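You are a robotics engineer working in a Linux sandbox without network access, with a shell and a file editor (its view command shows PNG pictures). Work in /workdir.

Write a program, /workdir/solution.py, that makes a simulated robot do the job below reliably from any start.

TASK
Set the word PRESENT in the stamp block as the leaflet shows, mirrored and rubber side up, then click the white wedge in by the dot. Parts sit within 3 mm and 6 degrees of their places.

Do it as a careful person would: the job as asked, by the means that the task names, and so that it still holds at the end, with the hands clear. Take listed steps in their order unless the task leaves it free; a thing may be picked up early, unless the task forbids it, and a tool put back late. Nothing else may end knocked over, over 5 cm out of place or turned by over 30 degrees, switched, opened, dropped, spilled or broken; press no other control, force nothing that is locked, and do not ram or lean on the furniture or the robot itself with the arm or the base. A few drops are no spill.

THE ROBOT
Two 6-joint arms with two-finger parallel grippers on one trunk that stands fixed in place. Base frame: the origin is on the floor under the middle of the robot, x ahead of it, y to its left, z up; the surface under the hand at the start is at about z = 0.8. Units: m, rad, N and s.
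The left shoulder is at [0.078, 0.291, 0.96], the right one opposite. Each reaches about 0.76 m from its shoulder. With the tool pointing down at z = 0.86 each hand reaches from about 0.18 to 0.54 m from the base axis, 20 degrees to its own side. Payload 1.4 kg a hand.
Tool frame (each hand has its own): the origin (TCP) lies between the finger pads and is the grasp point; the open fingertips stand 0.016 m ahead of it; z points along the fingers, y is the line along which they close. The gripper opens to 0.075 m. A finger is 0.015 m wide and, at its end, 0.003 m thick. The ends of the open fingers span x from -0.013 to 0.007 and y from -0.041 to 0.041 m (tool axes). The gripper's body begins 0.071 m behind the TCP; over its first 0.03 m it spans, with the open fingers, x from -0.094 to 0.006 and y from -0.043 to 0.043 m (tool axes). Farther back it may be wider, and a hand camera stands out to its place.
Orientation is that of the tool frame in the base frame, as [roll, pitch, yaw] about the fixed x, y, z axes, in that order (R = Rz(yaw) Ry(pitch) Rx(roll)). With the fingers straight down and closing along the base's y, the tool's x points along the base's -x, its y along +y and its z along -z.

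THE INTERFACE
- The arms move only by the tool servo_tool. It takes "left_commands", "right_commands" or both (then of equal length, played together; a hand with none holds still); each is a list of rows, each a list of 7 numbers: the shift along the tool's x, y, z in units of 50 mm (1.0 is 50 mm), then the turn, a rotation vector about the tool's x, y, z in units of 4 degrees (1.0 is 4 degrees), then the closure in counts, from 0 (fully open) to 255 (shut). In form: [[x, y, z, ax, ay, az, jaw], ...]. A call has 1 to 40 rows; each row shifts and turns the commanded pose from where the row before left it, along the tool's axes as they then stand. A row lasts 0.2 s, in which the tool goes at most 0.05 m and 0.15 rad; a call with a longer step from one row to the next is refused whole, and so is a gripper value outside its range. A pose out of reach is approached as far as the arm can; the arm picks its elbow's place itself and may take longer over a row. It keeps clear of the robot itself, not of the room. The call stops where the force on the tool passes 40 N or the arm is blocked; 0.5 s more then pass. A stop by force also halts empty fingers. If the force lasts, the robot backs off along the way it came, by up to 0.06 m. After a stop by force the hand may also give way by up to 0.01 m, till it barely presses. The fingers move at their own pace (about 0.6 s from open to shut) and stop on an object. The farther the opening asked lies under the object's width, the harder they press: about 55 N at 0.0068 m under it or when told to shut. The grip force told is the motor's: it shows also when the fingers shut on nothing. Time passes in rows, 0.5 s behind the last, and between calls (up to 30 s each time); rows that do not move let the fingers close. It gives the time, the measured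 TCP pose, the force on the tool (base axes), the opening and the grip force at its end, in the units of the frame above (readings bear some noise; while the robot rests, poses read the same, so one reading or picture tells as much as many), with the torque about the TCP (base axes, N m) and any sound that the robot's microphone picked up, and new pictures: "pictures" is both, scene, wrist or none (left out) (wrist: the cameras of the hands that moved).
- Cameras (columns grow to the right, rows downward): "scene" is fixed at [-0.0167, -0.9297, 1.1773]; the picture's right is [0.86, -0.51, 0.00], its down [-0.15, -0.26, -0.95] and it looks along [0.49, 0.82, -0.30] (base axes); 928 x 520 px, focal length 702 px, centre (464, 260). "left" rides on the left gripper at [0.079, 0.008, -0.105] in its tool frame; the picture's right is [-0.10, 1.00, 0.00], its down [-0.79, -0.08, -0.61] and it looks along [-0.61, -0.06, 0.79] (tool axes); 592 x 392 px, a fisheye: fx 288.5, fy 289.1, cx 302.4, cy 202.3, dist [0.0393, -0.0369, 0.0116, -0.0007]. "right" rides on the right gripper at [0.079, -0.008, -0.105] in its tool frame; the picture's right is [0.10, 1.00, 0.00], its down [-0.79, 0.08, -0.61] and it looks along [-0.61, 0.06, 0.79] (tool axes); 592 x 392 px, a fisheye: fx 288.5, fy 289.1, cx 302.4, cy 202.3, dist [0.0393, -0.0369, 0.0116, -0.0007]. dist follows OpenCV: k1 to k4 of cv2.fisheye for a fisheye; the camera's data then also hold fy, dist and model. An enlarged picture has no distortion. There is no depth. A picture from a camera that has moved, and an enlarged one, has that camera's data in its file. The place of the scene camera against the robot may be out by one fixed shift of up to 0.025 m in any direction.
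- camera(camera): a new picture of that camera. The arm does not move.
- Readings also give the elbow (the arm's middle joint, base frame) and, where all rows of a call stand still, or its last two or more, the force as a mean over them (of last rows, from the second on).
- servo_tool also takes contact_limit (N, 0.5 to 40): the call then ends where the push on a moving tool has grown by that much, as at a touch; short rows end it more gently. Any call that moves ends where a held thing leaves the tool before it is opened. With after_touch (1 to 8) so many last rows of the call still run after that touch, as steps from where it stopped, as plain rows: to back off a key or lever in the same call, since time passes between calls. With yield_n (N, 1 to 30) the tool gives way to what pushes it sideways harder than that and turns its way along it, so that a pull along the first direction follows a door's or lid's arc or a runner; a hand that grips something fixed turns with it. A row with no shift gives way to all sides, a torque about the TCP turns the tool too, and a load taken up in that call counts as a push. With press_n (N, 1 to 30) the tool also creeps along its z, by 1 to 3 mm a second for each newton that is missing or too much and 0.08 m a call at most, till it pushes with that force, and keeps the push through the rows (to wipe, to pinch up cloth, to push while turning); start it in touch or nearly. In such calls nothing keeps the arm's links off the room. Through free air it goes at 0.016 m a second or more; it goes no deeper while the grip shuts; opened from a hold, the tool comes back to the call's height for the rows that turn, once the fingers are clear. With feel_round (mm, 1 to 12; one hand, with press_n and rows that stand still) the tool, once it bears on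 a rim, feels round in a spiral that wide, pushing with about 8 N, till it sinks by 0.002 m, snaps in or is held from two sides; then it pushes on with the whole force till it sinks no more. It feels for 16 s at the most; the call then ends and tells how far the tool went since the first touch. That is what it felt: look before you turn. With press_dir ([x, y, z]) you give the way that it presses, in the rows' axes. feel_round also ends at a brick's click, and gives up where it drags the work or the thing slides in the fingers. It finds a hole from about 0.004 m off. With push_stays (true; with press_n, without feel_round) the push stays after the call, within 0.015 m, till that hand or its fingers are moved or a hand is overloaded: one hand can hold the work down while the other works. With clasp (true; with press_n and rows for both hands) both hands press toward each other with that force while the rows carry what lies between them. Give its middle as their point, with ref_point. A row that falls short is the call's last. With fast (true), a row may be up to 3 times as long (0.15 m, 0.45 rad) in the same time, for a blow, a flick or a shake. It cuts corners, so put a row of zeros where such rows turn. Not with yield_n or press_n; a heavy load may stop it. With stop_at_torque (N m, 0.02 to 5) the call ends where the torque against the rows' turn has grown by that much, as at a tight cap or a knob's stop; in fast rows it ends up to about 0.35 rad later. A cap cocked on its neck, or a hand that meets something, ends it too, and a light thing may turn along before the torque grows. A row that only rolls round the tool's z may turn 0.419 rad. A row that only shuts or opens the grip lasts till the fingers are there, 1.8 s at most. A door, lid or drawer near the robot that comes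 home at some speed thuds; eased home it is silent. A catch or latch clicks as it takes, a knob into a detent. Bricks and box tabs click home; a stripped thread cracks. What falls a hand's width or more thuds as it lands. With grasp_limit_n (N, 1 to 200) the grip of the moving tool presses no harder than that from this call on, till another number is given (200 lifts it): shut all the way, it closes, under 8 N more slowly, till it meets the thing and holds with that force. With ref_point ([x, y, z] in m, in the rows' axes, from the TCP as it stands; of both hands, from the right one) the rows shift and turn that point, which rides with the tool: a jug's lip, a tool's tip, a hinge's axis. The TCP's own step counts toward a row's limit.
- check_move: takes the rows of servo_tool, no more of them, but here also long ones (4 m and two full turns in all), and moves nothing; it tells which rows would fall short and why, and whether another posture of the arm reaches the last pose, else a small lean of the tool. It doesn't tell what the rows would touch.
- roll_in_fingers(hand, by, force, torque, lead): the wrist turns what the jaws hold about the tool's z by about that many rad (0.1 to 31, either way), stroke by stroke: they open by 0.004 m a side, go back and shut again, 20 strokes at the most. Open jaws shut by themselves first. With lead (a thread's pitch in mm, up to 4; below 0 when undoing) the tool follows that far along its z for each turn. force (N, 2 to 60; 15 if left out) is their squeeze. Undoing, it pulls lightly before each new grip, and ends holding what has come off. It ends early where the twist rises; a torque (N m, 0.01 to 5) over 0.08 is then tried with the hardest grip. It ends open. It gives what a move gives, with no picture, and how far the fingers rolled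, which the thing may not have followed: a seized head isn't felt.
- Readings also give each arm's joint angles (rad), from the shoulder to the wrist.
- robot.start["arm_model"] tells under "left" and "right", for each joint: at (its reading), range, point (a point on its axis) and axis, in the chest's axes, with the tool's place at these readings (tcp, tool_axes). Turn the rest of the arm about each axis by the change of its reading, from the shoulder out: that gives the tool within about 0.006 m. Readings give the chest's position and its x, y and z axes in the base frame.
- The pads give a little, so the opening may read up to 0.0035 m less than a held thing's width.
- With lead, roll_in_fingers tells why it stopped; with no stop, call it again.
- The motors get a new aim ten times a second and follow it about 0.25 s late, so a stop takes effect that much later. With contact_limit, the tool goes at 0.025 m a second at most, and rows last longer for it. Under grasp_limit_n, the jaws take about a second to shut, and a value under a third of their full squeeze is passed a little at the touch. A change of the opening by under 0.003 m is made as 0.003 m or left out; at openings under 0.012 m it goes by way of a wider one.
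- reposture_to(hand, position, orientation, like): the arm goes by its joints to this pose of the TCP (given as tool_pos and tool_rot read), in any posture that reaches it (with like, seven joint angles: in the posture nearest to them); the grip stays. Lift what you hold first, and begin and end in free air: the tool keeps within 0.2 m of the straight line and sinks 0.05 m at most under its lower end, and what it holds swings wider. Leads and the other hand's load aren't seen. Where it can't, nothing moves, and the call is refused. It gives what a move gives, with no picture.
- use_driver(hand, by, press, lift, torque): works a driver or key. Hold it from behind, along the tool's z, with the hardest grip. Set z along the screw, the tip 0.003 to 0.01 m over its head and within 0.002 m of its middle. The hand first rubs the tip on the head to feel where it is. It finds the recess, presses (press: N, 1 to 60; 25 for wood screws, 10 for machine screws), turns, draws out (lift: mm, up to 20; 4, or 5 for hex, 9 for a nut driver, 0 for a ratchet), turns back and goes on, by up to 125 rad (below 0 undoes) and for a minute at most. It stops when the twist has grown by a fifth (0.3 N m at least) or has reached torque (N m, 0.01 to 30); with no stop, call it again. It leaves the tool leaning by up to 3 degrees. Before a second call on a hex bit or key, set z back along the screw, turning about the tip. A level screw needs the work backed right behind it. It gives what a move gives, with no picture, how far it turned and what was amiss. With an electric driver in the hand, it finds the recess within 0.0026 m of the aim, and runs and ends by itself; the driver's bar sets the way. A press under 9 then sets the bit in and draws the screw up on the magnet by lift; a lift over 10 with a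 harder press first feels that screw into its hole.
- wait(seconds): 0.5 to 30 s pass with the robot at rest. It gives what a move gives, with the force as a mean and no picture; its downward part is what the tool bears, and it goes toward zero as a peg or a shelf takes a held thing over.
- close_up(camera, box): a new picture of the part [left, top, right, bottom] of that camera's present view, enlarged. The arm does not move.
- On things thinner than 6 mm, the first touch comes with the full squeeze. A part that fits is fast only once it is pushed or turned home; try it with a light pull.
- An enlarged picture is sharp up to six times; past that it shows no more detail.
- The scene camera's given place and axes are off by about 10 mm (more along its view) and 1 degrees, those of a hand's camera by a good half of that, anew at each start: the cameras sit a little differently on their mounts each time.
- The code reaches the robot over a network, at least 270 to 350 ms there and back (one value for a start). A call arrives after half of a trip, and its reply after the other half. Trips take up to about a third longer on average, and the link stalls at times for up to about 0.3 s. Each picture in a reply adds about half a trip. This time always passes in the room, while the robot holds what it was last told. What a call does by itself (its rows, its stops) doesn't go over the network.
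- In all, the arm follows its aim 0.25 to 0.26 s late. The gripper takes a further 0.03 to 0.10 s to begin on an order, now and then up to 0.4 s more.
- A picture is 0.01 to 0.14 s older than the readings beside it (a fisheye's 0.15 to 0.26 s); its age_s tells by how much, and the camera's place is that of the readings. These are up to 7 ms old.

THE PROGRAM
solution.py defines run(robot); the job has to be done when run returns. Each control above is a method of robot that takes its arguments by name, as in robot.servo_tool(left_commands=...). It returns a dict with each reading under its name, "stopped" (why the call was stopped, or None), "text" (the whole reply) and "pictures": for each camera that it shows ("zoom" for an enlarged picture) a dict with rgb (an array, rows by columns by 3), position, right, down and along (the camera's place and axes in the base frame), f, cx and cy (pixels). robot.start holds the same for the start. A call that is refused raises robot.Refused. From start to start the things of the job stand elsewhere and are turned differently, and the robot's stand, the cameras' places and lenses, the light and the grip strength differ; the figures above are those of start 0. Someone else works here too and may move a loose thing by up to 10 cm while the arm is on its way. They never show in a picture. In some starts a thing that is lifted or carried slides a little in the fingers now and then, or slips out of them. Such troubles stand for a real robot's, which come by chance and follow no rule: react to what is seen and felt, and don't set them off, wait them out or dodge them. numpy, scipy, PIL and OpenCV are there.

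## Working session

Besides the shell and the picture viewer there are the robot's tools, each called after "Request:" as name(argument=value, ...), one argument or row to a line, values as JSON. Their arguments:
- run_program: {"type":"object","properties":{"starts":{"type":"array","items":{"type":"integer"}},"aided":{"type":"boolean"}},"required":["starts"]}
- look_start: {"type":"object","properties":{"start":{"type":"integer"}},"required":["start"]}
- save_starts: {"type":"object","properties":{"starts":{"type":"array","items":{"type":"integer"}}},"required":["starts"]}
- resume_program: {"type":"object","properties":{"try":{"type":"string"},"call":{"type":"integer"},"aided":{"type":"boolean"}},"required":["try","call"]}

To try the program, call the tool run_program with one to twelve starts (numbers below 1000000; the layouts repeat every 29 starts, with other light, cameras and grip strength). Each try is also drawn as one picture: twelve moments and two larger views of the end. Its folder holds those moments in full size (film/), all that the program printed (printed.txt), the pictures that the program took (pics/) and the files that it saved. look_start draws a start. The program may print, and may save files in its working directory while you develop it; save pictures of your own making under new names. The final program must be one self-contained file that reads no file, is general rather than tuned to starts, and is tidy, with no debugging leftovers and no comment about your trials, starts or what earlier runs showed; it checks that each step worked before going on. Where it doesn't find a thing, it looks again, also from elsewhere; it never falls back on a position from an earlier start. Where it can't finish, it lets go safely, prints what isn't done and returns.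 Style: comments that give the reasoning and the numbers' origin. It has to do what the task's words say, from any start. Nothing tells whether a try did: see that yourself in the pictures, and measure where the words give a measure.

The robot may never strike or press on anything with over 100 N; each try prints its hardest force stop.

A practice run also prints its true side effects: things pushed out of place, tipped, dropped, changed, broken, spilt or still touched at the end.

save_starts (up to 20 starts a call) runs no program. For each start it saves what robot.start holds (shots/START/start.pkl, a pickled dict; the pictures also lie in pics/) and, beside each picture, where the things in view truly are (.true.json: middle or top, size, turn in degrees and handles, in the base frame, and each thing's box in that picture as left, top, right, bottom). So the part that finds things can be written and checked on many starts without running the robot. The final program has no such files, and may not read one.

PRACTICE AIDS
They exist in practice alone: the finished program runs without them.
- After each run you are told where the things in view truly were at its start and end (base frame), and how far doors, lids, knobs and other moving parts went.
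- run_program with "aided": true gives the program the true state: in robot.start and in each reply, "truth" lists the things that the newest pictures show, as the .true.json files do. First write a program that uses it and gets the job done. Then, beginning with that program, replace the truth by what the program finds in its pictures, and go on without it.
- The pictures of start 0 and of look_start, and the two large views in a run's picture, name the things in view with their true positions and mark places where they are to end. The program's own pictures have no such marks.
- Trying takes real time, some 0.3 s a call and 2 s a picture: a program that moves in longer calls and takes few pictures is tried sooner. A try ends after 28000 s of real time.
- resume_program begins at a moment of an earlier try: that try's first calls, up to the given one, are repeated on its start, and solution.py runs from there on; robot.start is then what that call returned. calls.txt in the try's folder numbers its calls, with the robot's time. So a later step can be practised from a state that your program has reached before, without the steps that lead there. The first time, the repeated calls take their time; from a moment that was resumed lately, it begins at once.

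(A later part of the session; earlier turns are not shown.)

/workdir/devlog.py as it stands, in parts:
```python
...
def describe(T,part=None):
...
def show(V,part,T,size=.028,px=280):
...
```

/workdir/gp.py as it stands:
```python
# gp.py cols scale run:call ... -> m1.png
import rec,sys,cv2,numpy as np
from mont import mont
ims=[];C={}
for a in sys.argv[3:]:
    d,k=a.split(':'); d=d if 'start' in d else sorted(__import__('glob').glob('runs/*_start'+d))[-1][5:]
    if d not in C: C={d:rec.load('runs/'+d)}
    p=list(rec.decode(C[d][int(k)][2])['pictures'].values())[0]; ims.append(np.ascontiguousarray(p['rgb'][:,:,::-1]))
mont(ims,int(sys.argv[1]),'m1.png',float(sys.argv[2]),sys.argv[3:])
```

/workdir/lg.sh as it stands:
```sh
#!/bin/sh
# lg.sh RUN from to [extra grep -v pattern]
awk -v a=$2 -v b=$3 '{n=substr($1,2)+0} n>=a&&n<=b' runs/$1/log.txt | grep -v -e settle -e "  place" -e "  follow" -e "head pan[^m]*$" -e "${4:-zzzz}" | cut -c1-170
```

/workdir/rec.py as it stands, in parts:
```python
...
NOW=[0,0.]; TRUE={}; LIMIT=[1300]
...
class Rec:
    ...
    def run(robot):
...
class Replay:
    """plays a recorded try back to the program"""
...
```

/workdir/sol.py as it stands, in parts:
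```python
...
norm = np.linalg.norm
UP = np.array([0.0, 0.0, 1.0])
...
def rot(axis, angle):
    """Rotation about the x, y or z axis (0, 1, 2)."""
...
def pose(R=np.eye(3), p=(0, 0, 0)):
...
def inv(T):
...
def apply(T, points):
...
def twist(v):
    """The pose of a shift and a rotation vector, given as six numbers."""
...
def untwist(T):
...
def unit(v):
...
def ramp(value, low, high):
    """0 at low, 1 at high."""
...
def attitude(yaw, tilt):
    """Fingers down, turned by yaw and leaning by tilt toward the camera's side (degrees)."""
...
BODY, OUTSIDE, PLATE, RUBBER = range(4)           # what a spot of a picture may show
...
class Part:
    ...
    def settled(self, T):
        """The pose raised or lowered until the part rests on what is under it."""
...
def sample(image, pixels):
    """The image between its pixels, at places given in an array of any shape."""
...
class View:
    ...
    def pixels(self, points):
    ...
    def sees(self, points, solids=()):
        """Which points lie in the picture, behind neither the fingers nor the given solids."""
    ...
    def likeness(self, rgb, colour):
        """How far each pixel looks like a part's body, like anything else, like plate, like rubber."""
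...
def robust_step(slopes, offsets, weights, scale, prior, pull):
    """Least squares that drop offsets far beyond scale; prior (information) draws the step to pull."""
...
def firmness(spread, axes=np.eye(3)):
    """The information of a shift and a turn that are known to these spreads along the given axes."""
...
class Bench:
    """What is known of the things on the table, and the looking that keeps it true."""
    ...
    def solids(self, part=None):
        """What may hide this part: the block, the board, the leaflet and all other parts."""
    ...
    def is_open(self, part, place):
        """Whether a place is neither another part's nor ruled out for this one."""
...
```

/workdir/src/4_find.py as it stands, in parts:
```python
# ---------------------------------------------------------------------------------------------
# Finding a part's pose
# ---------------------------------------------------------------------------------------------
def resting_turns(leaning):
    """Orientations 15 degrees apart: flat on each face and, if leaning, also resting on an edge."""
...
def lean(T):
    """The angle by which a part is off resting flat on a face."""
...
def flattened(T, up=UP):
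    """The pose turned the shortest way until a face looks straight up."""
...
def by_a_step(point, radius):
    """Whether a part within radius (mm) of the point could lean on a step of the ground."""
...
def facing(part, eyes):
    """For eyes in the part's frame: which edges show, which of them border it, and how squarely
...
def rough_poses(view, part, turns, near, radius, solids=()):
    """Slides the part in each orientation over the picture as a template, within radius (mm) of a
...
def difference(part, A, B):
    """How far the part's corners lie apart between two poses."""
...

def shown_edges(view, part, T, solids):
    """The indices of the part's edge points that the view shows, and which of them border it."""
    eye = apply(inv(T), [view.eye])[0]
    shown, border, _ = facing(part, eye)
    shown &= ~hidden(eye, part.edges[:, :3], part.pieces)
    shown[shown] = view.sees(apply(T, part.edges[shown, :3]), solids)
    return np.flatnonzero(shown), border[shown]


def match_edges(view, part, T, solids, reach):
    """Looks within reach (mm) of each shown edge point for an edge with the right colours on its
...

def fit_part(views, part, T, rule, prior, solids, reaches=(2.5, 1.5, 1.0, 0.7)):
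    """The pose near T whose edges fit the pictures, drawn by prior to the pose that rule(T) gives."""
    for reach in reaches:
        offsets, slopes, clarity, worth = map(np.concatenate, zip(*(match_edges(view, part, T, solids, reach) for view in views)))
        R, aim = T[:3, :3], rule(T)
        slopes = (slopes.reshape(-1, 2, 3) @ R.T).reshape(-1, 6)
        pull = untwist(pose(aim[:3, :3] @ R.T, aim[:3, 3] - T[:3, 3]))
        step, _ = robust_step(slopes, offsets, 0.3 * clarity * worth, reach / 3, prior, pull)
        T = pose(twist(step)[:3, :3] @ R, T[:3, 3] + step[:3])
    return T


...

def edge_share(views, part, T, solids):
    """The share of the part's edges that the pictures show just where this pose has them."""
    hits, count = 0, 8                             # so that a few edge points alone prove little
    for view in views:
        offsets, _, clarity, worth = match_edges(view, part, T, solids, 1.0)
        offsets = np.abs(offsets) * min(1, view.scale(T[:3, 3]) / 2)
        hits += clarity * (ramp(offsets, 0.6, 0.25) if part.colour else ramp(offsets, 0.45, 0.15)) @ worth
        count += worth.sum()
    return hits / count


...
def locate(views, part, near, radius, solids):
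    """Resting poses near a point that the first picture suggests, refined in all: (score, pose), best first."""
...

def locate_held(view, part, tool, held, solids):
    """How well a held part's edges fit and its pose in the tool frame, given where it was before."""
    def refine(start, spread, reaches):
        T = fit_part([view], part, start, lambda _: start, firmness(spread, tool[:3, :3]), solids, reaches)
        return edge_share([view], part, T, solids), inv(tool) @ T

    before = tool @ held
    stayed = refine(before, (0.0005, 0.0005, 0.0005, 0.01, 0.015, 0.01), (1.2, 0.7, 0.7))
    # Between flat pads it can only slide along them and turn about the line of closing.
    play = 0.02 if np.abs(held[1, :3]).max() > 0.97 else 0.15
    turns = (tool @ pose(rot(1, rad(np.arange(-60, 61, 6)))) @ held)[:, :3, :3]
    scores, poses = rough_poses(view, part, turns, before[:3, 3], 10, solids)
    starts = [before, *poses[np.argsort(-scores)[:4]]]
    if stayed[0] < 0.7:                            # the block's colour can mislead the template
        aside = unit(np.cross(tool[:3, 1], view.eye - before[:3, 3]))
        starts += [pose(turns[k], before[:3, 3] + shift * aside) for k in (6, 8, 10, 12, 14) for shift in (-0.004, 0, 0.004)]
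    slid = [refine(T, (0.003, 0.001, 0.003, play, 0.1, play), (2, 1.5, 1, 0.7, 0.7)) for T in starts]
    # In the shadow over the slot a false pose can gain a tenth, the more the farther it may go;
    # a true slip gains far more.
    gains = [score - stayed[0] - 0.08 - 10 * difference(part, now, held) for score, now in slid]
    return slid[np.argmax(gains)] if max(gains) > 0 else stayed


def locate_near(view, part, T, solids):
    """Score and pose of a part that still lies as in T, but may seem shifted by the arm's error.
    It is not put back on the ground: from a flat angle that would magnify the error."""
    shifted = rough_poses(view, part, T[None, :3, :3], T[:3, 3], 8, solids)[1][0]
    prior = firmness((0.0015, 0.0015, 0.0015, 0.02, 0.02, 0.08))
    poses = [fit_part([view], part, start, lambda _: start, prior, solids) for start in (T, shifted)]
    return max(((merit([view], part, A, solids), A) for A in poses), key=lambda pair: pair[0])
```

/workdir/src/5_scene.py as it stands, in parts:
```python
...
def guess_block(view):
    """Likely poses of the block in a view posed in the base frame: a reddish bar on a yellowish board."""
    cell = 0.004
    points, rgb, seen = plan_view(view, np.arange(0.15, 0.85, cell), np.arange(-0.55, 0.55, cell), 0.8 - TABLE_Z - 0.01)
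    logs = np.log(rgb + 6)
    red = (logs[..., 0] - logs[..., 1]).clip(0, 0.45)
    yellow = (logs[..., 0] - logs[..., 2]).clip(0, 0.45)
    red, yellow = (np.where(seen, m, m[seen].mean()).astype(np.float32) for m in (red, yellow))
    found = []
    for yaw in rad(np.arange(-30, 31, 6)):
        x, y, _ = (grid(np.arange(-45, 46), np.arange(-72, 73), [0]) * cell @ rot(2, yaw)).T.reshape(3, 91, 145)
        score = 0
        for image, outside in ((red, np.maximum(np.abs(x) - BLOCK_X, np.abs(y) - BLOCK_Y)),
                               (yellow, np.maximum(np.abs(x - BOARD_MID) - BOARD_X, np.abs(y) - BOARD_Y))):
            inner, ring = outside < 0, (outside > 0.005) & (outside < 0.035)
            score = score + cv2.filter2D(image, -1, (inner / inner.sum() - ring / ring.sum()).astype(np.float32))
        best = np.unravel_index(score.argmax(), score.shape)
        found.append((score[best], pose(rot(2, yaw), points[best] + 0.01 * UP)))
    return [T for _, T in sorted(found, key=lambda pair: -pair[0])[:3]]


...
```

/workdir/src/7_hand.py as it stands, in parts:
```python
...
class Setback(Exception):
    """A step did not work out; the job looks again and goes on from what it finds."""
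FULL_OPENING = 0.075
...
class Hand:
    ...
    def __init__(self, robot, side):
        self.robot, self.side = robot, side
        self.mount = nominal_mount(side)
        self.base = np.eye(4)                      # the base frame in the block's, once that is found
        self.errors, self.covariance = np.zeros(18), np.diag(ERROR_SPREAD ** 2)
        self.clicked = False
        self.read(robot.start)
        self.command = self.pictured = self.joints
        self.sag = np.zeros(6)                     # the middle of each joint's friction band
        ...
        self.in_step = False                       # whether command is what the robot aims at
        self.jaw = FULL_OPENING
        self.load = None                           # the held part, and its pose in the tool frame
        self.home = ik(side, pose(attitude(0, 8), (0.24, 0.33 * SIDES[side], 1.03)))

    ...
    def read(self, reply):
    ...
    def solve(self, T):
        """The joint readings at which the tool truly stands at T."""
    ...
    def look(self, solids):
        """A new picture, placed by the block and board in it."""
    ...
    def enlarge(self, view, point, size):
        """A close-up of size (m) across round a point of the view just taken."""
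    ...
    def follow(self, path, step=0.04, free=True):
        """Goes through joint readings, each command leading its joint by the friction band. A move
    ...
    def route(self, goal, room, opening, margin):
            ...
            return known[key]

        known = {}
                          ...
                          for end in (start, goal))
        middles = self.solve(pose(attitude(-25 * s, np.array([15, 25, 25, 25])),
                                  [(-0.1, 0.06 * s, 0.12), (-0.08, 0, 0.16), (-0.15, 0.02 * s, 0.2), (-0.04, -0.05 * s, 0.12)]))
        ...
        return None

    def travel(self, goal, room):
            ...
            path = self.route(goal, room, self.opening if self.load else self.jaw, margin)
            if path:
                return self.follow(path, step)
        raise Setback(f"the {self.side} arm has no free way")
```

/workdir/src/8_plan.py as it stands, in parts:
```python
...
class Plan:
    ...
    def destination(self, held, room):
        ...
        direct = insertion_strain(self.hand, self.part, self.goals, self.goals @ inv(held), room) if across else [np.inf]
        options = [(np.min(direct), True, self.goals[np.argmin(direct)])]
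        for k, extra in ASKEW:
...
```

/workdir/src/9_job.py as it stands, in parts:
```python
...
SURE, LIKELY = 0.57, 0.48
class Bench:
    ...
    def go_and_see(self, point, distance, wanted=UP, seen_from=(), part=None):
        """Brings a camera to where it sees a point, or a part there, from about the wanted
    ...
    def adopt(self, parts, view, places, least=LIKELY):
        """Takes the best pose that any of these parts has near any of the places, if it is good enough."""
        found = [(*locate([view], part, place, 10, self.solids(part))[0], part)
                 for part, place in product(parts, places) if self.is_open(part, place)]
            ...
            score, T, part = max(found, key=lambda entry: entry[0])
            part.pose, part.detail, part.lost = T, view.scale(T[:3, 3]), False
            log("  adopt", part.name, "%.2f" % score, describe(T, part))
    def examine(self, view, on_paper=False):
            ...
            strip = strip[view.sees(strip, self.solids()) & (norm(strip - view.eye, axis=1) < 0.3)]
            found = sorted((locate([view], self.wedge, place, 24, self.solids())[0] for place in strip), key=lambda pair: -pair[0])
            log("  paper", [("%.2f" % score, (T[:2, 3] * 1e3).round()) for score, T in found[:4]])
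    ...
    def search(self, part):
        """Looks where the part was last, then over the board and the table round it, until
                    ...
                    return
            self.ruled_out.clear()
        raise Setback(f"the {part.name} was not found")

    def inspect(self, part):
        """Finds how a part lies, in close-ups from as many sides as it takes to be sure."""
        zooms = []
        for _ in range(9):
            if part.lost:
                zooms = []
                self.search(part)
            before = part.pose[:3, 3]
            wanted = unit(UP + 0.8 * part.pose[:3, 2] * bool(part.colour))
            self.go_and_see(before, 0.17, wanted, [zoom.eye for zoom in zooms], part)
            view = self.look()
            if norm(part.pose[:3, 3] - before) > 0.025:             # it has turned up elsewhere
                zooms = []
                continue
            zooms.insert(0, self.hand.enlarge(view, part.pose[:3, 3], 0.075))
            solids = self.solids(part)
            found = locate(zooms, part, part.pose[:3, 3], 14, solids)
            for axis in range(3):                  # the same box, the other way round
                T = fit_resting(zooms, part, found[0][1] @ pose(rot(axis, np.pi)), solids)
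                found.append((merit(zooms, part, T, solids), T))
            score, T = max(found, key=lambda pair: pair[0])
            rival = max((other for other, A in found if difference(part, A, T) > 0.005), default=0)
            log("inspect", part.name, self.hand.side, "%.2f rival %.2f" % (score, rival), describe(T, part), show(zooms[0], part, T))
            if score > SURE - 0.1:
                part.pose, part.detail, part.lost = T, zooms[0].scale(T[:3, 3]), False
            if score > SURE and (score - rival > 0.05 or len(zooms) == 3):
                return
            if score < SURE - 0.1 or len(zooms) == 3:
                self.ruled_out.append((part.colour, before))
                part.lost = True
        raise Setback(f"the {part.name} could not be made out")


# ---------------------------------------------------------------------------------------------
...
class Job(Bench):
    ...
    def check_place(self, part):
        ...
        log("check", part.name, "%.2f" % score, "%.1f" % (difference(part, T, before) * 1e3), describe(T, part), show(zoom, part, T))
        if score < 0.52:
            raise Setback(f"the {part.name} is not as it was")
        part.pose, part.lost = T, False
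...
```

View /workdir/m1.png

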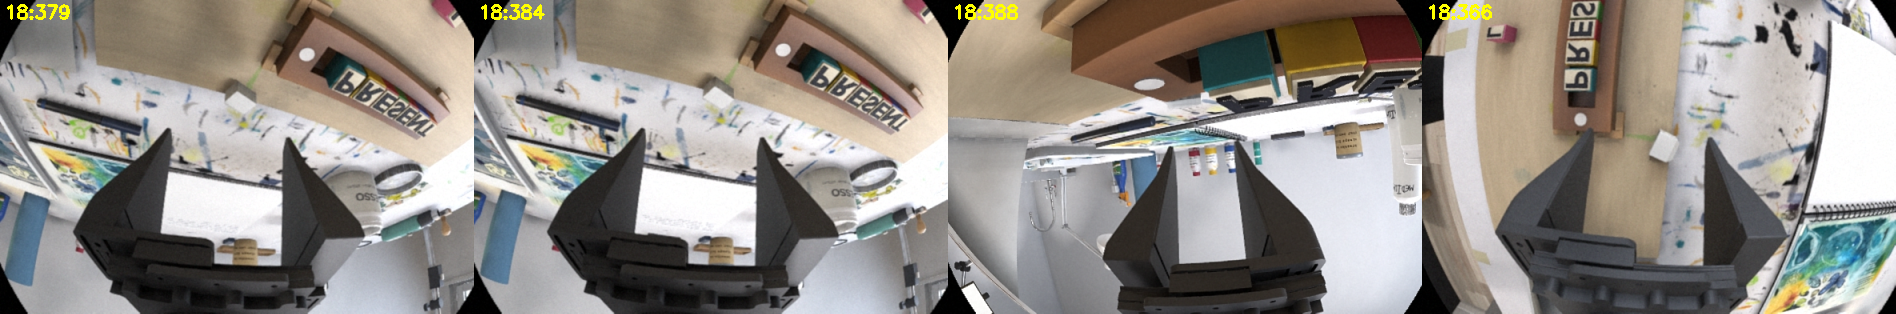

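```bash
cd /workdir && awk '{n=substr($1,2)+0} n>=10&&n<=100' runs/011_start1/log.txt | grep -v -e follow -e settle | cut -c1-150 | grep -v -e "adopt [^N]" | head -60; python3 gp.py 4 0.8 1:51 1:52 1:54 1:55 1:57 1:58 1:60 1:61
```

```text
[10 16]   place left share 0.92 rough [  4.4   0.6  -2.7  13.9 -42.   36.8]
[11 16]   place right share 0.88 rough [-13.7   2.3   3.1 -15.3  31.6 -16.3]
[11 16] leaflet [-0.022 -0.5  ] 1.2688531515877082
[13 26]   place left share 0.93  [ 1.2  2.5  0.9  2.1 -5.1  4. ]
[16 37]   place right share 0.92 rough [-0.1  0.5 -4.2 -5.3 -4.1 -2.9]
[21 46]   place right share 0.84  [-0.4  0.3 -1.3 -0.5  0.8 -1.2]
[21 46]   adopt N 0.54 (73.3 -216.5 -10.6) yaw -115 tilt 3 ERR [0.3 0.5 1.4] dyaw 1 ttilt 0
[22 46] inspect T right 0.87 rival 0.74 (-53.4 -120.6 -12.0) yaw -172 tilt 0 ERR [ 0.6  0.4 -0. ] dyaw -0 ttilt 0 
[22 46] plan T 1.70 right [ 0. -1.  0.] tilt 25 [-0.004  0.029 30.   ]
[24 52]   place right share 0.93  [-3.4  1.2 -0.6 -0.8 -1.5  1.1]
[25 52] check T 0.93 0.5 (-53.3 -120.7 -11.7) yaw -172 tilt 1 ERR [0.7 0.3 0.3] dyaw -0 ttilt 0 
[28 57]   place right share 0.83  [ 0.2 -0.5  0.1 -0.3  1.3  0.7]
[29 57] check T 0.76 0.5 (-52.9 -120.9 -11.8) yaw -172 tilt 1 ERR [1.1 0.1 0.2] dyaw -0 ttilt 0 
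[30 60] grip T 21.1 of 22.0 50.7
[32 62]   place right share 0.94  [-0.7  0.9 -0.6 -2.9  1.   0.7]
[33 62] load T 0.84 [0.3 0.3 0.1] 6.0 (-54.5 -119.8 16.2) yaw -172 tilt 1 ERR [0.5 0.2 0.2] dyaw -0 ttilt 1 
[33 62] destination 1.70 True (0.0 52.6 5.0) yaw -90 tilt 0 tilt 25
[35 68]   place right share 0.90  [-1.6  1.3 -0.5  1.6 -5.8 -3.8]
[36 68] load T 0.85 [ 0. -0.  0.] 3.0 (3.3 51.5 36.7) yaw -90 tilt 1 ERR [-0.7  0.5 -0.3] dyaw -0 ttilt 1 
[39 73]   place right share 0.88  [-0.8 -0.3 -1.3  3.  -4.9 -0.3]
[40 73] load T 0.84 [ 0. -0. -0.] 2.0 (-1.0 53.4 14.2) yaw -90 tilt 0 ERR [0.  1.4 0.2] dyaw 0 ttilt 1 
[42 76]   place right share 0.87  [ 0.3 -0.9  0.2  1.  -0.5  1.7]
[43 76] load T 0.79 [ 0.  0. -0.] 0.0 (-0.3 52.4 8.5) yaw -90 tilt 0 ERR [-0.3 -0.6  0.5] dyaw 0 ttilt 1 
[43 76] down [-0.3 -0.3 -3.5] [0. 0. 0.] [-0.2 -0.2  0.1] [4.3, 1.1, 0.2]
[44 79] slid 0.004 lag 1.5 [-2.4, -2.5, -0.5]
[45 80] slid 0.007 lag 4.6 [-5.9, -4.6, -1.3]
[48 85]   place right share 0.86  [ 0.2 -0.2  0.3 -2.6 -1.4  0.4]
[49 85] seat T 0.81 rival 0.70 (-0.7 58.7 3.1) yaw -90 tilt 0 ERR [-0.7  0.7  1.1] dyaw -0 ttilt 0 
[51 90]   place right share 0.00 long [0. 0. 0. 0. 0. 0.]
[52 90] inspect N right 0.80 rival 0.80 (70.3 -221.1 -10.3) yaw 65 tilt 12 ERR [-2.7 -3.1  1.7] dyaw -179 ttilt 0 
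[54 95]   place right share 0.93  [ 1.7  1.   0.5 -0.1  1.5 -2.5]
[55 95] inspect N right 0.51 rival 0.49 (72.5 -217.5 -12.0) yaw -116 tilt 0 ERR [-0.5  0.5  0. ] dyaw -0 ttilt 0 
[57 103]   place right share 0.79  [-0.6 -1.7  0.5  1.7 -2.3  2.8]
[58 103] inspect N right 0.47 rival 0.44 (73.7 -218.9 -12.0) yaw -116 tilt 0 ERR [ 0.7 -0.9 -0. ] dyaw -0 ttilt 0 
[60 108]   place right share 0.94  [ 0.4 -0.7 -0.9  1.8  3.5 -1.8]
[63 113]   place right share 0.95  [ 0.1  1.5 -0.2 -1.9  2.6 -2.4]
[68 121]   place right share 0.83  [ 0.1 -1.4 -0.1  1.4  2.4  5.4]
[73 130]   place right share 0.90  [ 0.6  0.5  0.4 -2.7  4.1  1.7]
[76 136]   place right share 0.90  [ 2.1  0.7 -0.4 -1.6  8.1 -1.8]
[80 143]   place right share 0.95  [ 1.9  0.7 -0.7 -3.1  5.1  1.2]
[83 152]   place left share 0.90  [ 1.6  2.7  1.6 -6.  -0.4 -1. ]
[88 166]   place right share 0.86  [ 1.5  0.9  0.3 -1.   2.8 -4.9]
[91 170]   place right share 0.86  [ 1.9  0.5  1.   1.6  3.6 -0.8]
[93 173]   place right share 0.78  [-0.7  0.2 -0.8 -0.1  5.3 -0.8]
[99 182]   place right share 0.94  [ 0.7 -0.3 -0.4 -2.8  1.5  3. ]
```

View /workdir/m1.png

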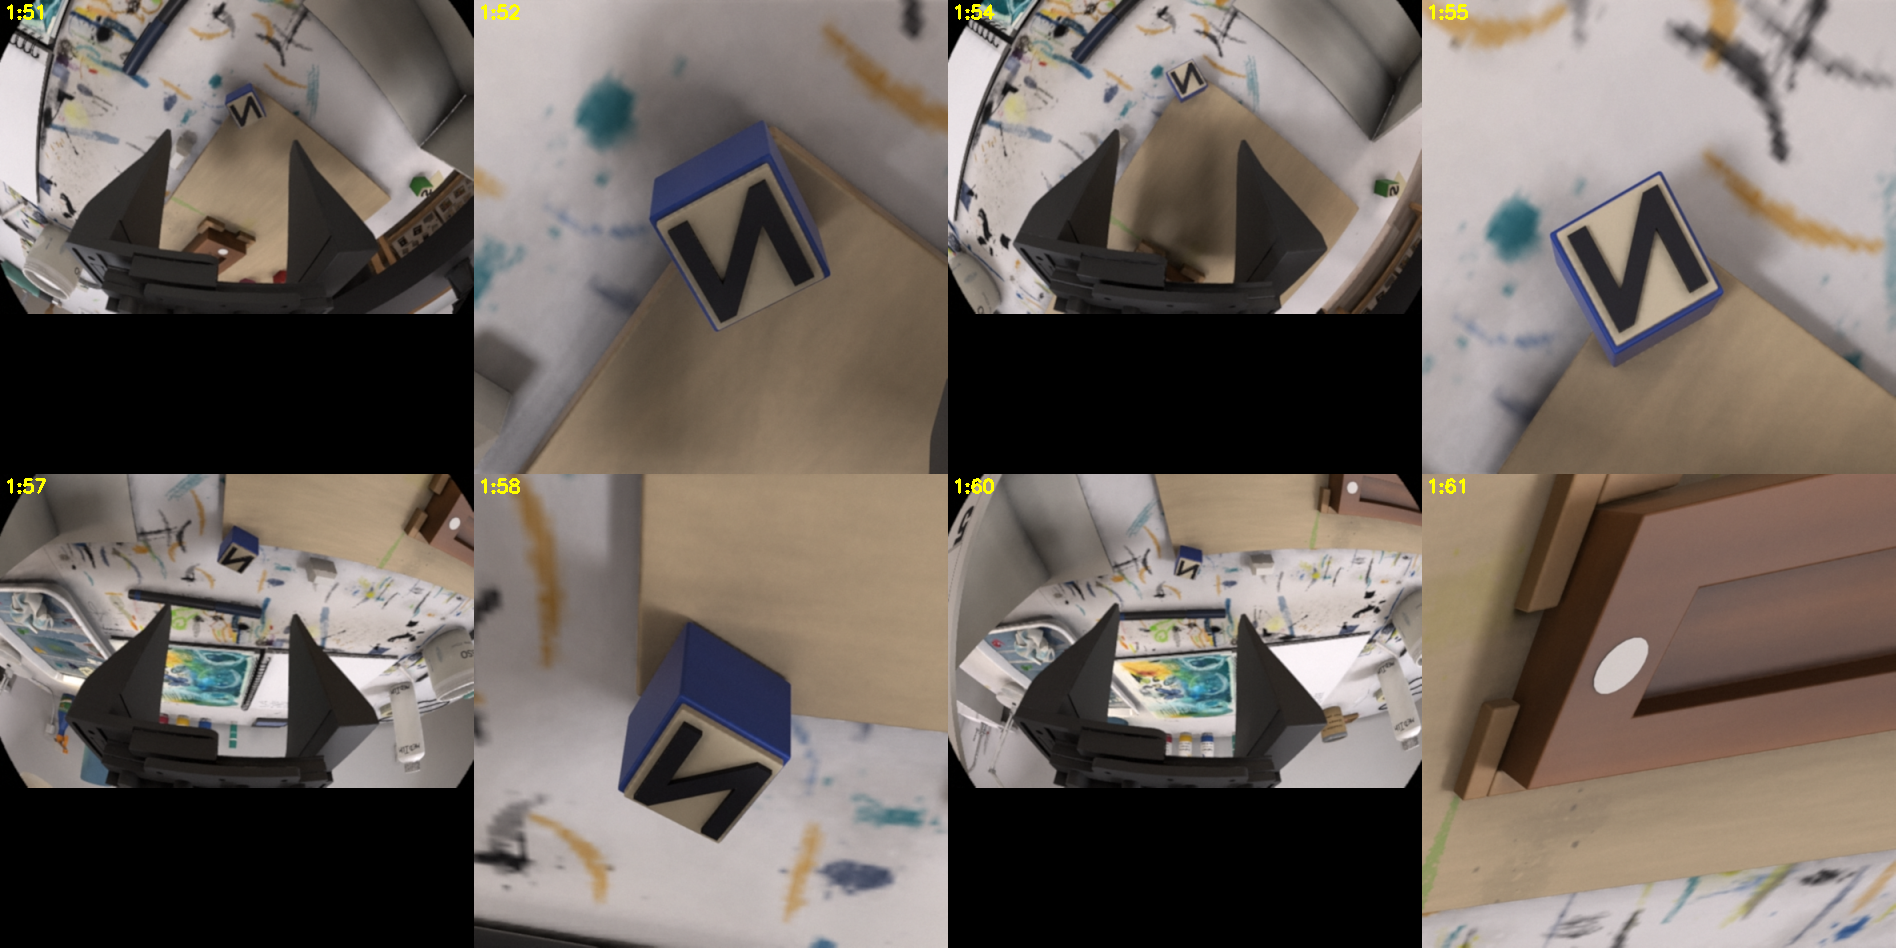

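```bash
cd /workdir && cat > z6.py <<'E'
import rec,devlog,sol_011 as O,numpy as np
r=rec.Replay('/workdir/runs/011_start1',125)
devlog.DIR[0]='/tmp/dbg'
oa=O.Bench.adopt
def adopt(self,parts,view,places,least=O.LIKELY):
    if rec.NOW[0]>58:
      for part in parts:
        if part.name=='N':
            for pl in places:
                op=self.is_open(part,pl)
                print(rec.NOW[0],'N',(pl*1e3).round(),op,op and ['%.2f %s'%(s,devlog.describe(T)) for s,T in O.locate([view],part,pl,10,self.solids(part))[:1]],[(c,(s*1e3).round()) for c,s in self.ruled_out])
    return oa(self,parts,view,places,least)
O.Bench.adopt=adopt
devlog.QUIET[0]=True
try: O.run(r)
except r.End as e: print(e)
E
python3 z6.py 2>&1 | cut -c1-200 | tail -50; cat /tmp/u5.txt | tail -11
```

```text
60 N [  66. -214.  -16.] False False [('blue', array([  73., -218.,  -12.]))]
61 N [  4. -66. -16.] True ['0.21 (-4.2 -77.7 14.6) yaw -179 tilt 12'] [('blue', array([  73., -218.,  -12.]))]
63 N [  66. -214.  -16.] False False [('blue', array([  73., -218.,  -12.]))]
64 N [-50. 118. -16.] True ['0.25 (-50.7 101.9 -12.0) yaw 99 tilt 0'] [('blue', array([  73., -218.,  -12.]))]
65 N [ 12. 102. -16.] True ['0.19 (-2.5 50.6 10.8) yaw -0 tilt 0'] [('blue', array([  73., -218.,  -12.]))]
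66 N [-68.  74. -16.] True ['0.23 (-69.4 57.0 -12.0) yaw -119 tilt 0'] [('blue', array([  73., -218.,  -12.]))]
68 N [  68. -214.  -16.] False False [('blue', array([  73., -218.,  -12.]))]
69 N [-42. 116. -16.] True ['0.27 (-50.0 102.4 -12.0) yaw 99 tilt 0'] [('blue', array([  73., -218.,  -12.]))]
70 N [-62.  74. -16.] True ['0.27 (-68.9 58.1 -12.0) yaw 61 tilt 0'] [('blue', array([  73., -218.,  -12.]))]
71 N [ 26.  96. -16.] True ['0.24 (-7.9 47.3 13.7) yaw -5 tilt 7'] [('blue', array([  73., -218.,  -12.]))]
74 N [ -8.  76. -16.] True ['0.23 (-0.6 55.1 4.5) yaw 4 tilt 9'] [('blue', array([  73., -218.,  -12.]))]
77 N [ 26.  62. -16.] True ['0.28 (0.8 56.6 8.0) yaw 180 tilt 27'] [('blue', array([  73., -218.,  -12.]))]
78 N [ 16. 194. -16.] True ['0.24 (2.9 185.4 -12.0) yaw 103 tilt 0'] [('blue', array([  73., -218.,  -12.]))]
83 N [  74. -222.  -16.] False False [('blue', array([  73., -218.,  -12.]))]
84 N [   6. -110.  -16.] True ['0.18 (4.6 -114.0 -8.8) yaw 90 tilt 59'] [('blue', array([  73., -218.,  -12.]))]
85 N [-126.  -70.  -16.] True ['0.27 (-122.9 -45.7 -12.0) yaw -78 tilt 0'] [('blue', array([  73., -218.,  -12.]))]
88 N [  66. -214.  -16.] False False [('blue', array([  73., -218.,  -12.]))]
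93 N [  68. -208.  -16.] True ['0.50 (74.3 -213.0 -9.7) yaw 146 tilt 116'] []
94 N [  68. -208.  -16.] True ['0.46 (73.5 -213.0 -9.7) yaw -117 tilt 154'] []
95 N [ -6. -76. -16.] True ['0.23 (10.0 -80.1 12.0) yaw 90 tilt 0'] []
96 N [ -4. -76. -16.] True ['0.22 (14.2 -80.2 12.0) yaw 90 tilt 0'] []
97 N [ 36. -10. -16.] True ['0.20 (35.6 -25.2 -12.0) yaw -0 tilt 0'] []
100 N [ 14. 126. -16.] True ['0.19 (-5.8 40.6 12.0) yaw -40 tilt 0'] []
101 N [  6. -60. -16.] True ['0.19 (-7.6 -80.1 12.0) yaw 180 tilt 0'] []
102 N [ 44. 206. -16.] True ['0.18 (43.0 190.9 -13.5) yaw -176 tilt 90'] []
105 N [-10.  62. -16.] True ['0.24 (-0.6 52.0 8.9) yaw 91 tilt 18'] []
106 N [-106.   -6.  -16.] True ['0.23 (-93.3 -5.4 -12.0) yaw 172 tilt 0'] []
109 N [ 30.  56. -16.] True ['0.22 (8.4 56.0 12.7) yaw 19 tilt 81'] []
112 N [  76. -222.  -16.] False False []
113 N [-116.  -66.  -16.] True ['0.26 (-122.9 -44.9 -12.0) yaw -78 tilt 0'] []
114 N [  20. -106.  -16.] True ['0.14 (-17.6 -55.8 15.4) yaw 81 tilt 29'] []
115 N [ 20. 184. -16.] True ['0.31 (3.6 179.8 -12.0) yaw 12 tilt 0'] []
117 N [  76. -226.  -16.] False False []
118 N [   6. -116.  -16.] True ['0.18 (2.3 -117.7 -8.8) yaw -88 tilt 60'] []
121 N [  66. -214.  -16.] False False []
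124 N [ -2. -74. -16.] True ['0.18 (4.4 -71.4 12.0) yaw 0 tilt 0'] []
end
18 [0.505 0.04 ] N 5.2 rD+20>+19l+14>+14 | S 2.7 /r-24>-24l+20>+20 | E 2.9 l+9>+9l+19>+20 | R 3.2 l+15>+15l+24>+25 | w 4.2 l+40>+40r+54>-35 12s
19 [ 0.455 -0.01 ] N 4.8 r+15>+15l+55>-35l+14>+14 | w 1.0 r+49>-40 13s
20 [ 0.455 -0.01 ] N 4.5 r+15>+15r-35>+55r+15>+15 | S 5.8 r-30>-30r-35>+55l+14>+14 | w 3.6 r+20>+20r+55>-35 17s
21 [ 0.455 -0.01 ] E 5.0 r-15>-15r-35>+54l+14>+14 | w 3.2 r+44>-40r+14>+14 12s
22 [0.505 0.09 ] N 5.2 rD+25>+24l+14>+14 | E 3.8 l-29>+55l+14>+14 | w 6.2 /r+20>+20r-35>+55l+19>+19 12s
23 [ 0.555 -0.06 ] N 2.3 ~/r+5>+5r-29>-29 | w 1.0 r+49>-40 9s
24 [ 0.505 -0.01 ] S 3.7 r[-0]+49>-40r-15>-15 | w 3.7 r-20>-20r+55>-35 11s
25 [ 0.505 -0.06 ] w 1.0 r+49>-40 15s
26 [0.505 0.04 ] N 2.1 ~/r+15>+15l+15>+15 | w 5.6 r+49>-35r+54>-35 14s
27 [ 0.505 -0.11 ] w 4.8 r+20>+20r+55>-35 13s
28 [0.505 0.09 ] w 6.2 r+20>+20r-35>+54l+19>+20 16s
```

```bash
cd /workdir && awk '{n=substr($1,2)+0} n>=58&&n<=200' runs/011_start1/log.txt | grep -e adopt -e gone | cut -c1-150; echo; grep -h adopt runs/011_*/log.txt | awk '{for(i=1;i<=NF;i++) if($i=="ERR") {s=""; for(j=i+1;j<=NF&&$j!="dyaw";j++) s=s" "$j; gsub(/[\[\]]/,"",s); n=split(s,a," "); e=sqrt(a[1]^2+a[2]^2+a[3]^2); if(e>8) print $4,$5,int(e),$6,$7,$8}}' | sort | head -70 | tr '\n' '|'; echo; grep -h adopt runs/011_*/log.txt | wc -l
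```

```text
[89 166]   adopt wedge 0.62 (77.0 -219.0 -16.2) yaw -23 tilt 11 ERR [-15.  -73.    6.8] dyaw -21 ttilt 180
[108 200]   adopt P 0.49 (-50.2 97.8 -12.0) yaw -82 tilt 0 ERR [-0.2  0.8 -0. ] dyaw 0 ttilt 0
[112 211]   adopt A 0.60 (-89.9 189.9 -12.1) yaw -79 tilt 0 ERR [ 0.1  0.9 -0.1] dyaw -1 ttilt 0
[117 218]   adopt E 0.75 (1.8 182.0 -12.1) yaw -78 tilt 0 ERR [-0.2  1.  -0.1] dyaw -0 ttilt 0

E 0.48 13 (30.8 239.2 -12.0)|S 0.50 11 (-140.9 -242.1 -19.0)|S 0.50 8 (-161.6 -216.2 -25.5)|S 0.60 12 (-122.8 -244.5 -18.7)|S 0.61 11 (-121.8 -243.8 -19.0)|S 0.71 10 (-123.5 -246.2 -19.3)|S 0.74 8 (-110.8 -142.0 -8.8)|S 0.74 8 (-121.0 -251.6 -17.9)|wedge 0.59 350 (101.0 233.0 -22.0)|wedge 0.60 161 (87.1 60.7 -17.8)|wedge 0.60 308 (85.6 192.3 -18.7)|wedge 0.61 338 (104.1 237.2 -22.0)|wedge 0.62 74 (77.0 -219.0 -16.2)|wedge 0.64 146 (31.7 -241.8 -22.1)|wedge 0.64 290 (80.8 189.8 -8.1)|wedge 0.64 94 (91.1 -25.2 -23.0)|wedge 0.67 298 (90.5 182.5 -20.5)|wedge 0.67 340 (95.4 239.6 -21.1)|wedge 0.67 340 (95.5 239.7 -20.5)|wedge 0.68 340 (94.2 239.7 -20.8)|wedge 0.69 151 (-0.6 -233.6 -18.1)|wedge 0.69 163 (81.4 47.5 -17.5)|wedge 0.69 79 (86.8 -22.6 -21.6)|
343
```

```bash
cd /workdir && ./lg.sh 011_start0 66 112 adopt; echo; ./lg.sh 011_start14 50 80 adopt; echo; ./lg.sh 011_start2 395 480 adopt | grep -v -e check -e grip
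```

```text
[66 114] slid 0.007 lag 3.3 [5.5, -2.3, -0.8]
[70 118] seat T 0.87 rival 0.75 (-0.8 60.2 2.9) yaw -90 tilt 0 ERR [-0.8  0.2  0.9] dyaw 0 ttilt 0 
[74 131] inspect N right 0.78 rival 0.58 (30.7 -246.5 -18.0) yaw -138 tilt 22 ERR [ 0.7 -1.5 -1. ] dyaw 179 ttilt 21 
[74 131] plan N 5.27 right [ 0.713 -0.701  0.004] tilt 2 [ -0.  -10.5  30. ]
[77 138] check N 0.74 3.5 (29.1 -245.1 -15.4) yaw -138 tilt 22 ERR [-0.9 -0.1  1.6] dyaw 179 ttilt 21 
[81 143] check N 0.54 1.0 (28.6 -244.3 -15.6) yaw -138 tilt 22 ERR [-1.4  0.7  1.4] dyaw 179 ttilt 21 
[82 145] grip N 28.9 of 30.5 55.0
[85 147] load N 0.69 [-1.4  0.3 -0.8] -150.0 (26.4 -251.7 12.6) yaw -141 tilt 31 ERR [-1.6  0.3  2.6] dyaw 177 ttilt 21 
[85 147] destination 2.14 False (-110.0 -140.0 -12.0) yaw -90 tilt 0 tilt -29
[85 147] SETBACK the right arm has no free way
[88 151] load N 0.70 [ 0. -0.  0.] 1.0 (26.1 -252.0 35.8) yaw -141 tilt 31 ERR [-1.9  1.   2.8] dyaw 177 ttilt 22 
[88 151] RECOVER the right arm has no free way
[91 154] load N 0.72 [-0. -0.  0.] 2.0 (58.7 -252.1 49.8) yaw -140 tilt 33 ERR [1.7 2.9 6.8] dyaw 177 ttilt 23 
[91 154] RECOVER the right arm has no free way
[93 154] load N 0.72 [0. 0. 0.] 2.0 (58.7 -252.2 49.8) yaw -140 tilt 32 ERR [1.7 2.8 6.8] dyaw 177 ttilt 23 
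[93 154] RECOVER the right arm has no free way
[95 154] load N 0.72 [0. 0. 0.] 2.0 (58.7 -252.3 49.7) yaw -140 tilt 32 ERR [1.7 2.7 6.7] dyaw 177 ttilt 23 
[98 162] load N 0.77 [0.  0.  0.1] 2.0 (48.0 -201.9 16.4) yaw -105 tilt 0 ERR [-3.   2.1  1.4] dyaw 180 ttilt 9 
[106 173] inspect N right 0.78 rival 0.65 (51.8 -203.5 -11.6) yaw -102 tilt 10 ERR [-3.2  0.5  0.4] dyaw 180 ttilt 0 
[106 173] plan N 2.51 right [-1.  0.  0.] tilt 16 [-0.548 -2.54  30.   ]
[109 182] check N 0.67 1.7 (52.8 -203.2 -11.6) yaw -100 tilt 10 ERR [-2.2  0.8  0.4] dyaw -178 ttilt 0 

[51 91] inspect N right 0.78 rival 0.51 (63.3 -203.7 -12.1) yaw -102 tilt 0 ERR [-0.7  1.3 -0.1] dyaw -180 ttilt 0 
[51 91] plan N 2.15 right [ 0. -1.  0.] tilt 5 [ 2.069 10.294 30.   ]
[54 98] check N 0.84 0.7 (63.2 -203.3 -12.3) yaw -102 tilt 0 ERR [-0.8  1.7 -0.3] dyaw 180 ttilt 0 
[58 102] check N 0.72 0.4 (63.4 -203.1 -12.3) yaw -103 tilt 1 ERR [-0.6  1.9 -0.3] dyaw 179 ttilt 0 
[60 106] grip N 21.1 of 22.0 59.8
[63 108] load N 0.84 [-2.2  0.2  0.1] -5.0 (66.9 -191.2 18.2) yaw -103 tilt 1 ERR [-0.1  2.8 -1.8] dyaw -180 ttilt 2 
[63 108] destination 2.14 False (-110.0 -130.0 -12.0) yaw 120 tilt 0 tilt 5
[63 108] SETBACK the right arm has no free way
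[66 112] load N 0.83 [-0.  0.  0.] 2.0 (64.0 -198.3 28.3) yaw -102 tilt 1 ERR [ 0.   1.7 -0.7] dyaw -179 ttilt 1 
[66 112] RECOVER the right arm has no free way
[69 116] load N 0.83 [-0.  0.  0.] 1.0 (70.0 -209.6 49.2) yaw -103 tilt 2 ERR [ 0.   2.4 -0.8] dyaw -180 ttilt 3 
[72 120] load N 0.83 [0. 0. 0.] -0.0 (30.7 -173.7 11.4) yaw -73 tilt 0 ERR [-1.3  2.3 -1.6] dyaw -180 ttilt 1 
[79 136] inspect N right 0.67 rival 0.48 (29.9 -171.5 -12.3) yaw 106 tilt 0 ERR [ 0.9  0.5 -0.3] dyaw 0 ttilt 0 
[79 136] plan N 1.17 left [ 0. -1.  0.] tilt 25 [-0.004 -0.001 30.   ]

[397 674] inspect wedge right 0.70 rival 0.48 (84.8 -145.7 -19.8) yaw 177 tilt 102 ERR [-0.2  0.3  1.2] dyaw 177 ttilt 104 
[397 674] plan wedge 8.82 right [0. 0. 1.] tilt 37 [ 3.826  5.238 30.   ]
[409 692] load wedge 0.59 [-0. -0.  0.] 5.0 (90.6 -139.8 12.4) yaw 174 tilt 101 ERR [-1.4  1.2  1.4] dyaw 172 ttilt 101 
[409 692] destination 6.16 False (-110.0 -80.0 -17.0) yaw 114 tilt 90 tilt 55
[412 699] load wedge 0.59 [ 0.   0.  -0.1] 0.0 (-107.1 -79.5 4.7) yaw 158 tilt 90 ERR [-1.1 -1.5  0.7] dyaw -87 ttilt 90 
[418 711] inspect wedge right 0.78 rival 0.69 (-108.1 -79.9 -17.0) yaw -159 tilt 90 ERR [-1.1 -0.9  0. ] dyaw -130 ttilt 90 
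[418 711] plan wedge 4.17 right [ 0. -1.  0.] tilt -35 [-0.034 -0.06  30.   ]
[429 728] load wedge 0.69 [0.1 0.2 0.1] -1.0 (-106.3 -77.2 16.6) yaw 176 tilt 91 ERR [-1.3 -1.2  1.6] dyaw -48 ttilt 90 
[429 728] destination 3.73 False (-110.0 -200.0 -13.7) yaw 120 tilt 5 tilt 51
[432 737] load wedge 0.64 [-1.2  0.4  2.5] -106.0 (-108.7 -199.8 6.0) yaw 120 tilt 1 ERR [ 1.3 -1.8  0. ] dyaw 0 ttilt 5 
[438 747] inspect wedge right 0.83 rival 0.74 (-109.7 -199.0 -14.1) yaw -60 tilt 0 ERR [ 0.3 -0.  -0.1] dyaw -180 ttilt 0 
[438 747] plan wedge 1.43 right [0. 1. 0.] tilt 15 [ 0.021  0.012 30.   ]
[449 761] load wedge 0.68 [-0.3  0.  -0.1] -2.0 (-109.3 -199.1 16.9) yaw -60 tilt 0 ERR [-0.3 -0.1 -0.1] dyaw 180 ttilt 0 
[449 761] destination 3.43 False (-110.0 -200.0 -14.0) yaw 0 tilt 0 tilt 15
[452 766] load wedge 0.43 [-0. -0.  0.] -1.0 (-110.1 -198.7 10.0) yaw 0 tilt 0 ERR [-0.1 -0.7  1. ] dyaw -180 ttilt 0 
[458 775] inspect wedge right 0.82 rival 0.73 (-108.8 -197.9 -13.6) yaw 1 tilt 0 ERR [0.2 0.1 0.4] dyaw -179 ttilt 0 
[458 775] plan wedge 1.43 right [0. 1. 0.] tilt 15 [-0.     0.018 30.   ]
[469 789] load wedge 0.61 [-0.  0.  0.] 4.0 (-105.9 -198.3 17.4) yaw 0 tilt 1 ERR [ 0.1 -0.3  0.4] dyaw -180 ttilt 1 
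[469 789] destination 3.43 False (-110.0 -200.0 -14.0) yaw 0 tilt 0 tilt 15
[472 792] load wedge 0.56 [-0.  0.  0.] 3.0 (-109.5 -200.0 8.6) yaw 0 tilt 0 ERR [0.5 0.  0.6] dyaw -180 ttilt 1 
[478 801] inspect wedge right 0.80 rival 0.74 (-111.0 -199.5 -13.6) yaw 0 tilt 0 ERR [-0.   0.5  0.4] dyaw -180 ttilt 0 
[478 801] plan wedge 1.43 right [0. 1. 0.] tilt 15 [ 0.    -0.015 30.   ]
```

```bash
cd /workdir && python3 - <<'E'
s=open('src/4_find.py').read()
old=s[s.index('def fit_part('):s.index('def locate_held')]
new='''def fit_part(view, part, T, rule, prior, solids, reaches=(2.5, 1.5, 1.0, 0.7)):
    """The pose near T whose edges fit the picture, drawn by prior to the pose that rule(T) gives."""
    for reach in reaches:
        offsets, slopes, clarity, worth = match_edges(view, part, T, solids, reach)
        R, aim = T[:3, :3], rule(T)
        slopes = (slopes.reshape(-1, 2, 3) @ R.T).reshape(-1, 6)
        pull = untwist(pose(aim[:3, :3] @ R.T, aim[:3, 3] - T[:3, 3]))
        step, _ = robust_step(slopes, offsets, 0.3 * clarity * worth, reach / 3, prior, pull)
        T = pose(twist(step)[:3, :3] @ R, T[:3, 3] + step[:3])
    return T


def fit_resting(view, part, T, solids):
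    """Refines the pose of a part that lies on the ground, flat or leaning as it is in T."""
    if lean(T) > 0.05:
        T = fit_part(view, part, T, part.settled, firmness((0.01, 0.01, 0.002, 0.2, 0.2, 0.3)), solids)
    if lean(T) <= 0.05:
        T = fit_part(view, part, T, lambda A: part.settled(flattened(A)),
                     firmness((0.01, 0.01, 0.0005, 0.01, 0.01, 0.3)), solids)
    return T


def edge_share(view, part, T, solids):
    """The share of the part's edges that the picture shows just where this pose has them."""
    offsets, _, clarity, worth = match_edges(view, part, T, solids, 1.0)
    offsets = np.abs(offsets) * min(1, view.scale(T[:3, 3]) / 2)
    near = ramp(offsets, 0.6, 0.25) if part.colour else ramp(offsets, 0.45, 0.15)
    return clarity * near @ worth / (worth.sum() + 8)              # a few points alone prove little


def face_share(view, part, T, solids):
    """The share of the part's faces that look as they should: a stamp's in their colours, which
    end at its outline; the wedge's plain, whatever tint they take on."""
    scale = view.scale(T[:3, 3])
    _, border, weights = facing(part, apply(inv(T), [view.eye])[0])
    points = apply(T, part.spots)
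    if part.colour:
        rim = apply(T, part.edges[border, :3])
        ahead, outward = unit(T[:3, 3] - view.eye), rim - T[:3, 3]
        points = np.vstack([points, rim + 0.0015 * unit(outward - np.outer(outward @ ahead, ahead))])
        shows, weights = np.r_[part.shows, [OUTSIDE] * len(rim)], np.r_[weights, [0.5] * len(rim)]
        right = view.likeness(sample(view.rgb, view.pixels(points)), part.colour)[shows, np.arange(len(points))]
    else:
        ring = view.pixels(points)[:, None] + max(1, scale) * rot(2, np.arange(6) * np.pi / 3)[:, :2, 0]
        right = ramp(norm(sample(view.tone, ring).std(1), axis=-1), 0.5, 0.2)
    weights = weights * view.sees(points, solids) * min(1, scale / 3)
    return right @ weights / (weights.sum() + 4)


def merit(view, part, T, solids):
    """One score for a resting pose. Faces count only as far as edges bear them out, for paper is
    plain all over; and leaning is less likely than lying flat."""
    edges = edge_share(view, part, T, solids)
    if not part.colour:
        # One face of the wedge passes for all of it seen head-on, so a pose counts the more, the
        # more faces it turns to the camera.
        edges *= 0.6 + 0.4 * ramp(np.abs(unit(apply(inv(T), [view.eye]))), 0.08, 0.25).mean()
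    return (edges + min(face_share(view, part, T, solids), edges + 0.25)) / 2 - 0.03 * (lean(T) > 0.1)


def locate(view, part, near, radius, solids):
    """Resting poses within radius (mm) of a point, as pairs of score and pose, the best first."""
    def refined(T):
        T = fit_resting(view, part, T, solids)
        return merit(view, part, T, solids), T

    leaning, eye = by_a_step(near, radius), view.eye
    scores, poses = rough_poses(view, part, resting_turns(leaning), near, radius)
    starts = []
    for T in poses[np.argsort(0.02 * (lean(poses) > 0.1) - scores)[:400]]:
        ray = T[:3, 3] - eye
        for _ in range(3):                         # along the line of sight, onto what it rests on
            T[:3, 3] = eye + ray * (part.settled(T)[2, 3] - eye[2]) / ray[2]
        if all(difference(part, T, other) > 0.005 for other in starts):
            starts.append(T)
            if len(starts) == (16 if leaning else 7):
                break
    found = ranked(map(refined, starts))
    # The same box may also lie the other way round.
    return ranked(found + [refined(found[0][1] @ pose(rot(axis, np.pi))) for axis in range(3)])


'''
s=s.replace(old,new)
s=s.replace("fit_part([view], part","fit_part(view, part").replace("edge_share([view]","edge_share(view")
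s=s.replace("    return max(((merit([view], part, A, solids), A) for A in poses), key=lambda pair: pair[0])","    return ranked((merit(view, part, A, solids), A) for A in poses)[0]")
s=s.replace('''def shown_edges(''','''def ranked(entries):
    """Tuples that begin with a score, the highest first."""
    return sorted(entries, key=lambda entry: -entry[0])


def rival(part, T, found):
    """The best score among the found poses that truly differ from T."""
    return max((score for score, other in found if difference(part, other, T) > 0.005), default=0)


def shown_edges(''',1)
open('src/4_find.py','w').write(s)

s=open('src/5_scene.py').read()
s=s.replace("return [T for _, T in sorted(found, key=lambda pair: -pair[0])[:3]]","return [T for _, T in ranked(found)[:3]]")
open('src/5_scene.py','w').write(s)

s=open('src/7_hand.py').read()
s=s.replace('''        self.jaw = FULL_OPENING
        self.load''','''        self.trail = []                            # the last way that it travelled, backwards
        self.jaw = FULL_OPENING
        self.load''')
s=s.replace('''        middles = self.solve(pose(attitude(-25''','''        exits += [self.trail[:k + 1] for k in range(1, len(self.trail))]          # or the way it came
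        middles = self.solve(pose(attitude(-25''')
s=s.replace('''            if path:
                return self.follow(path, step)''','''            if path:
                self.trail = [self.joints, *path][::-1]
                return self.follow(path, step)''')
open('src/7_hand.py','w').write(s)

s=open('src/8_plan.py').read()
s=s.replace('''        options = [(np.min(direct), True, self.goals[np.argmin(direct)])]''','''        # The next grasp would not come out just as planned either, so this one is let off a little.
        options = [(np.min(direct) - 1, True, self.goals[np.argmin(direct)])]''')
open('src/8_plan.py','w').write(s)

s=open('src/9_job.py').read()
old=s[s.index("        found = [(*locate([view]"):s.index("            part.pose, part.detail, part.lost = T, view.scale")]
new='''        found = [(*locate(view, part, place, 15, self.solids(part))[0], part)
                 for part, place in product(parts, places) if self.is_open(part, place)]
        found = [(score, T, part) for score, T, part in found if score > least and self.is_open(part, T[:3, 3])]
        if found:
            score, T, part = ranked(found)[0]
'''
s=s.replace(old,new)
s=s.replace("found = sorted((locate([view], self.wedge, place, 24, self.solids())[0] for place in strip), key=lambda pair: -pair[0])","found = ranked(locate(view, self.wedge, place, 24, self.solids())[0] for place in strip)")
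s=s.replace('''            self.ruled_out.clear()
''','''            # It may have been ruled out wrongly, or been taken for another part.
            self.ruled_out.clear()
            for other in self.parts:
                other.lost = not other.seated
''')
old=s[s.index("    def inspect(self, part):"):s.index("# ---------------------------------------------------------------------------------------------\n# The job")]
new='''    def inspect(self, part):
        """Finds how a part lies, in close-ups from as many sides as it takes to be sure."""
        zooms, earlier = [], []
        for _ in range(9):
            if part.lost:
                zooms, earlier = [], []
                self.search(part)
            before = part.pose[:3, 3]
            wanted = unit(UP + 0.8 * part.pose[:3, 2] * bool(part.colour))
            self.go_and_see(before, 0.17, wanted, [zoom.eye for zoom in zooms], part)
            view = self.look()
            if norm(part.pose[:3, 3] - before) > 0.025:             # it has turned up elsewhere
                zooms, earlier = [], []
                continue
            zooms.append(self.hand.enlarge(view, part.pose[:3, 3], 0.075))
            solids = self.solids(part)
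            found = locate(zooms[-1], part, part.pose[:3, 3], 14, solids)
            if earlier:                            # no two views agree to the millimetre, so each judges alone
                found = ranked((np.mean([locate_near(zoom, part, T, solids)[0] for zoom in zooms]), T)
                               for _, T in distinct(part, found)[:4] + earlier)
            (score, T), earlier = found[0], distinct(part, found)[:3]
            log("inspect", part.name, self.hand.side, "%.2f rival %.2f" % (score, rival(part, T, found)), describe(T, part), show(zooms[-1], part, T))
            if score > LIKELY:
                part.pose, part.detail, part.lost = T, zooms[-1].scale(T[:3, 3]), False
            if score > SURE and (view.placed and score > rival(part, T, found) + 0.05 or len(zooms) == 3):
                return
            if score < LIKELY or len(zooms) == 3:
                self.ruled_out.append((part.colour, before))
                part.lost = True
        raise Setback(f"the {part.name} could not be made out")


'''
s=s.replace(old,new)
s=s.replace("        if score < 0.52:\n","        if score < LIKELY:\n")
open('src/9_job.py','w').write(s)
E
grep -n "check_seat" src/9_job.py
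```

```text
463:    def check_seat(self, part, view):
490:            if not self.check_seat(part, self.look()):
512:        for stamp in [stamp for stamp in self.stamps if not self.check_seat(stamp, view)]:
550:        return self.check_seat(wedge, self.look()) and any(hand.clicked for hand in self.hands)
```

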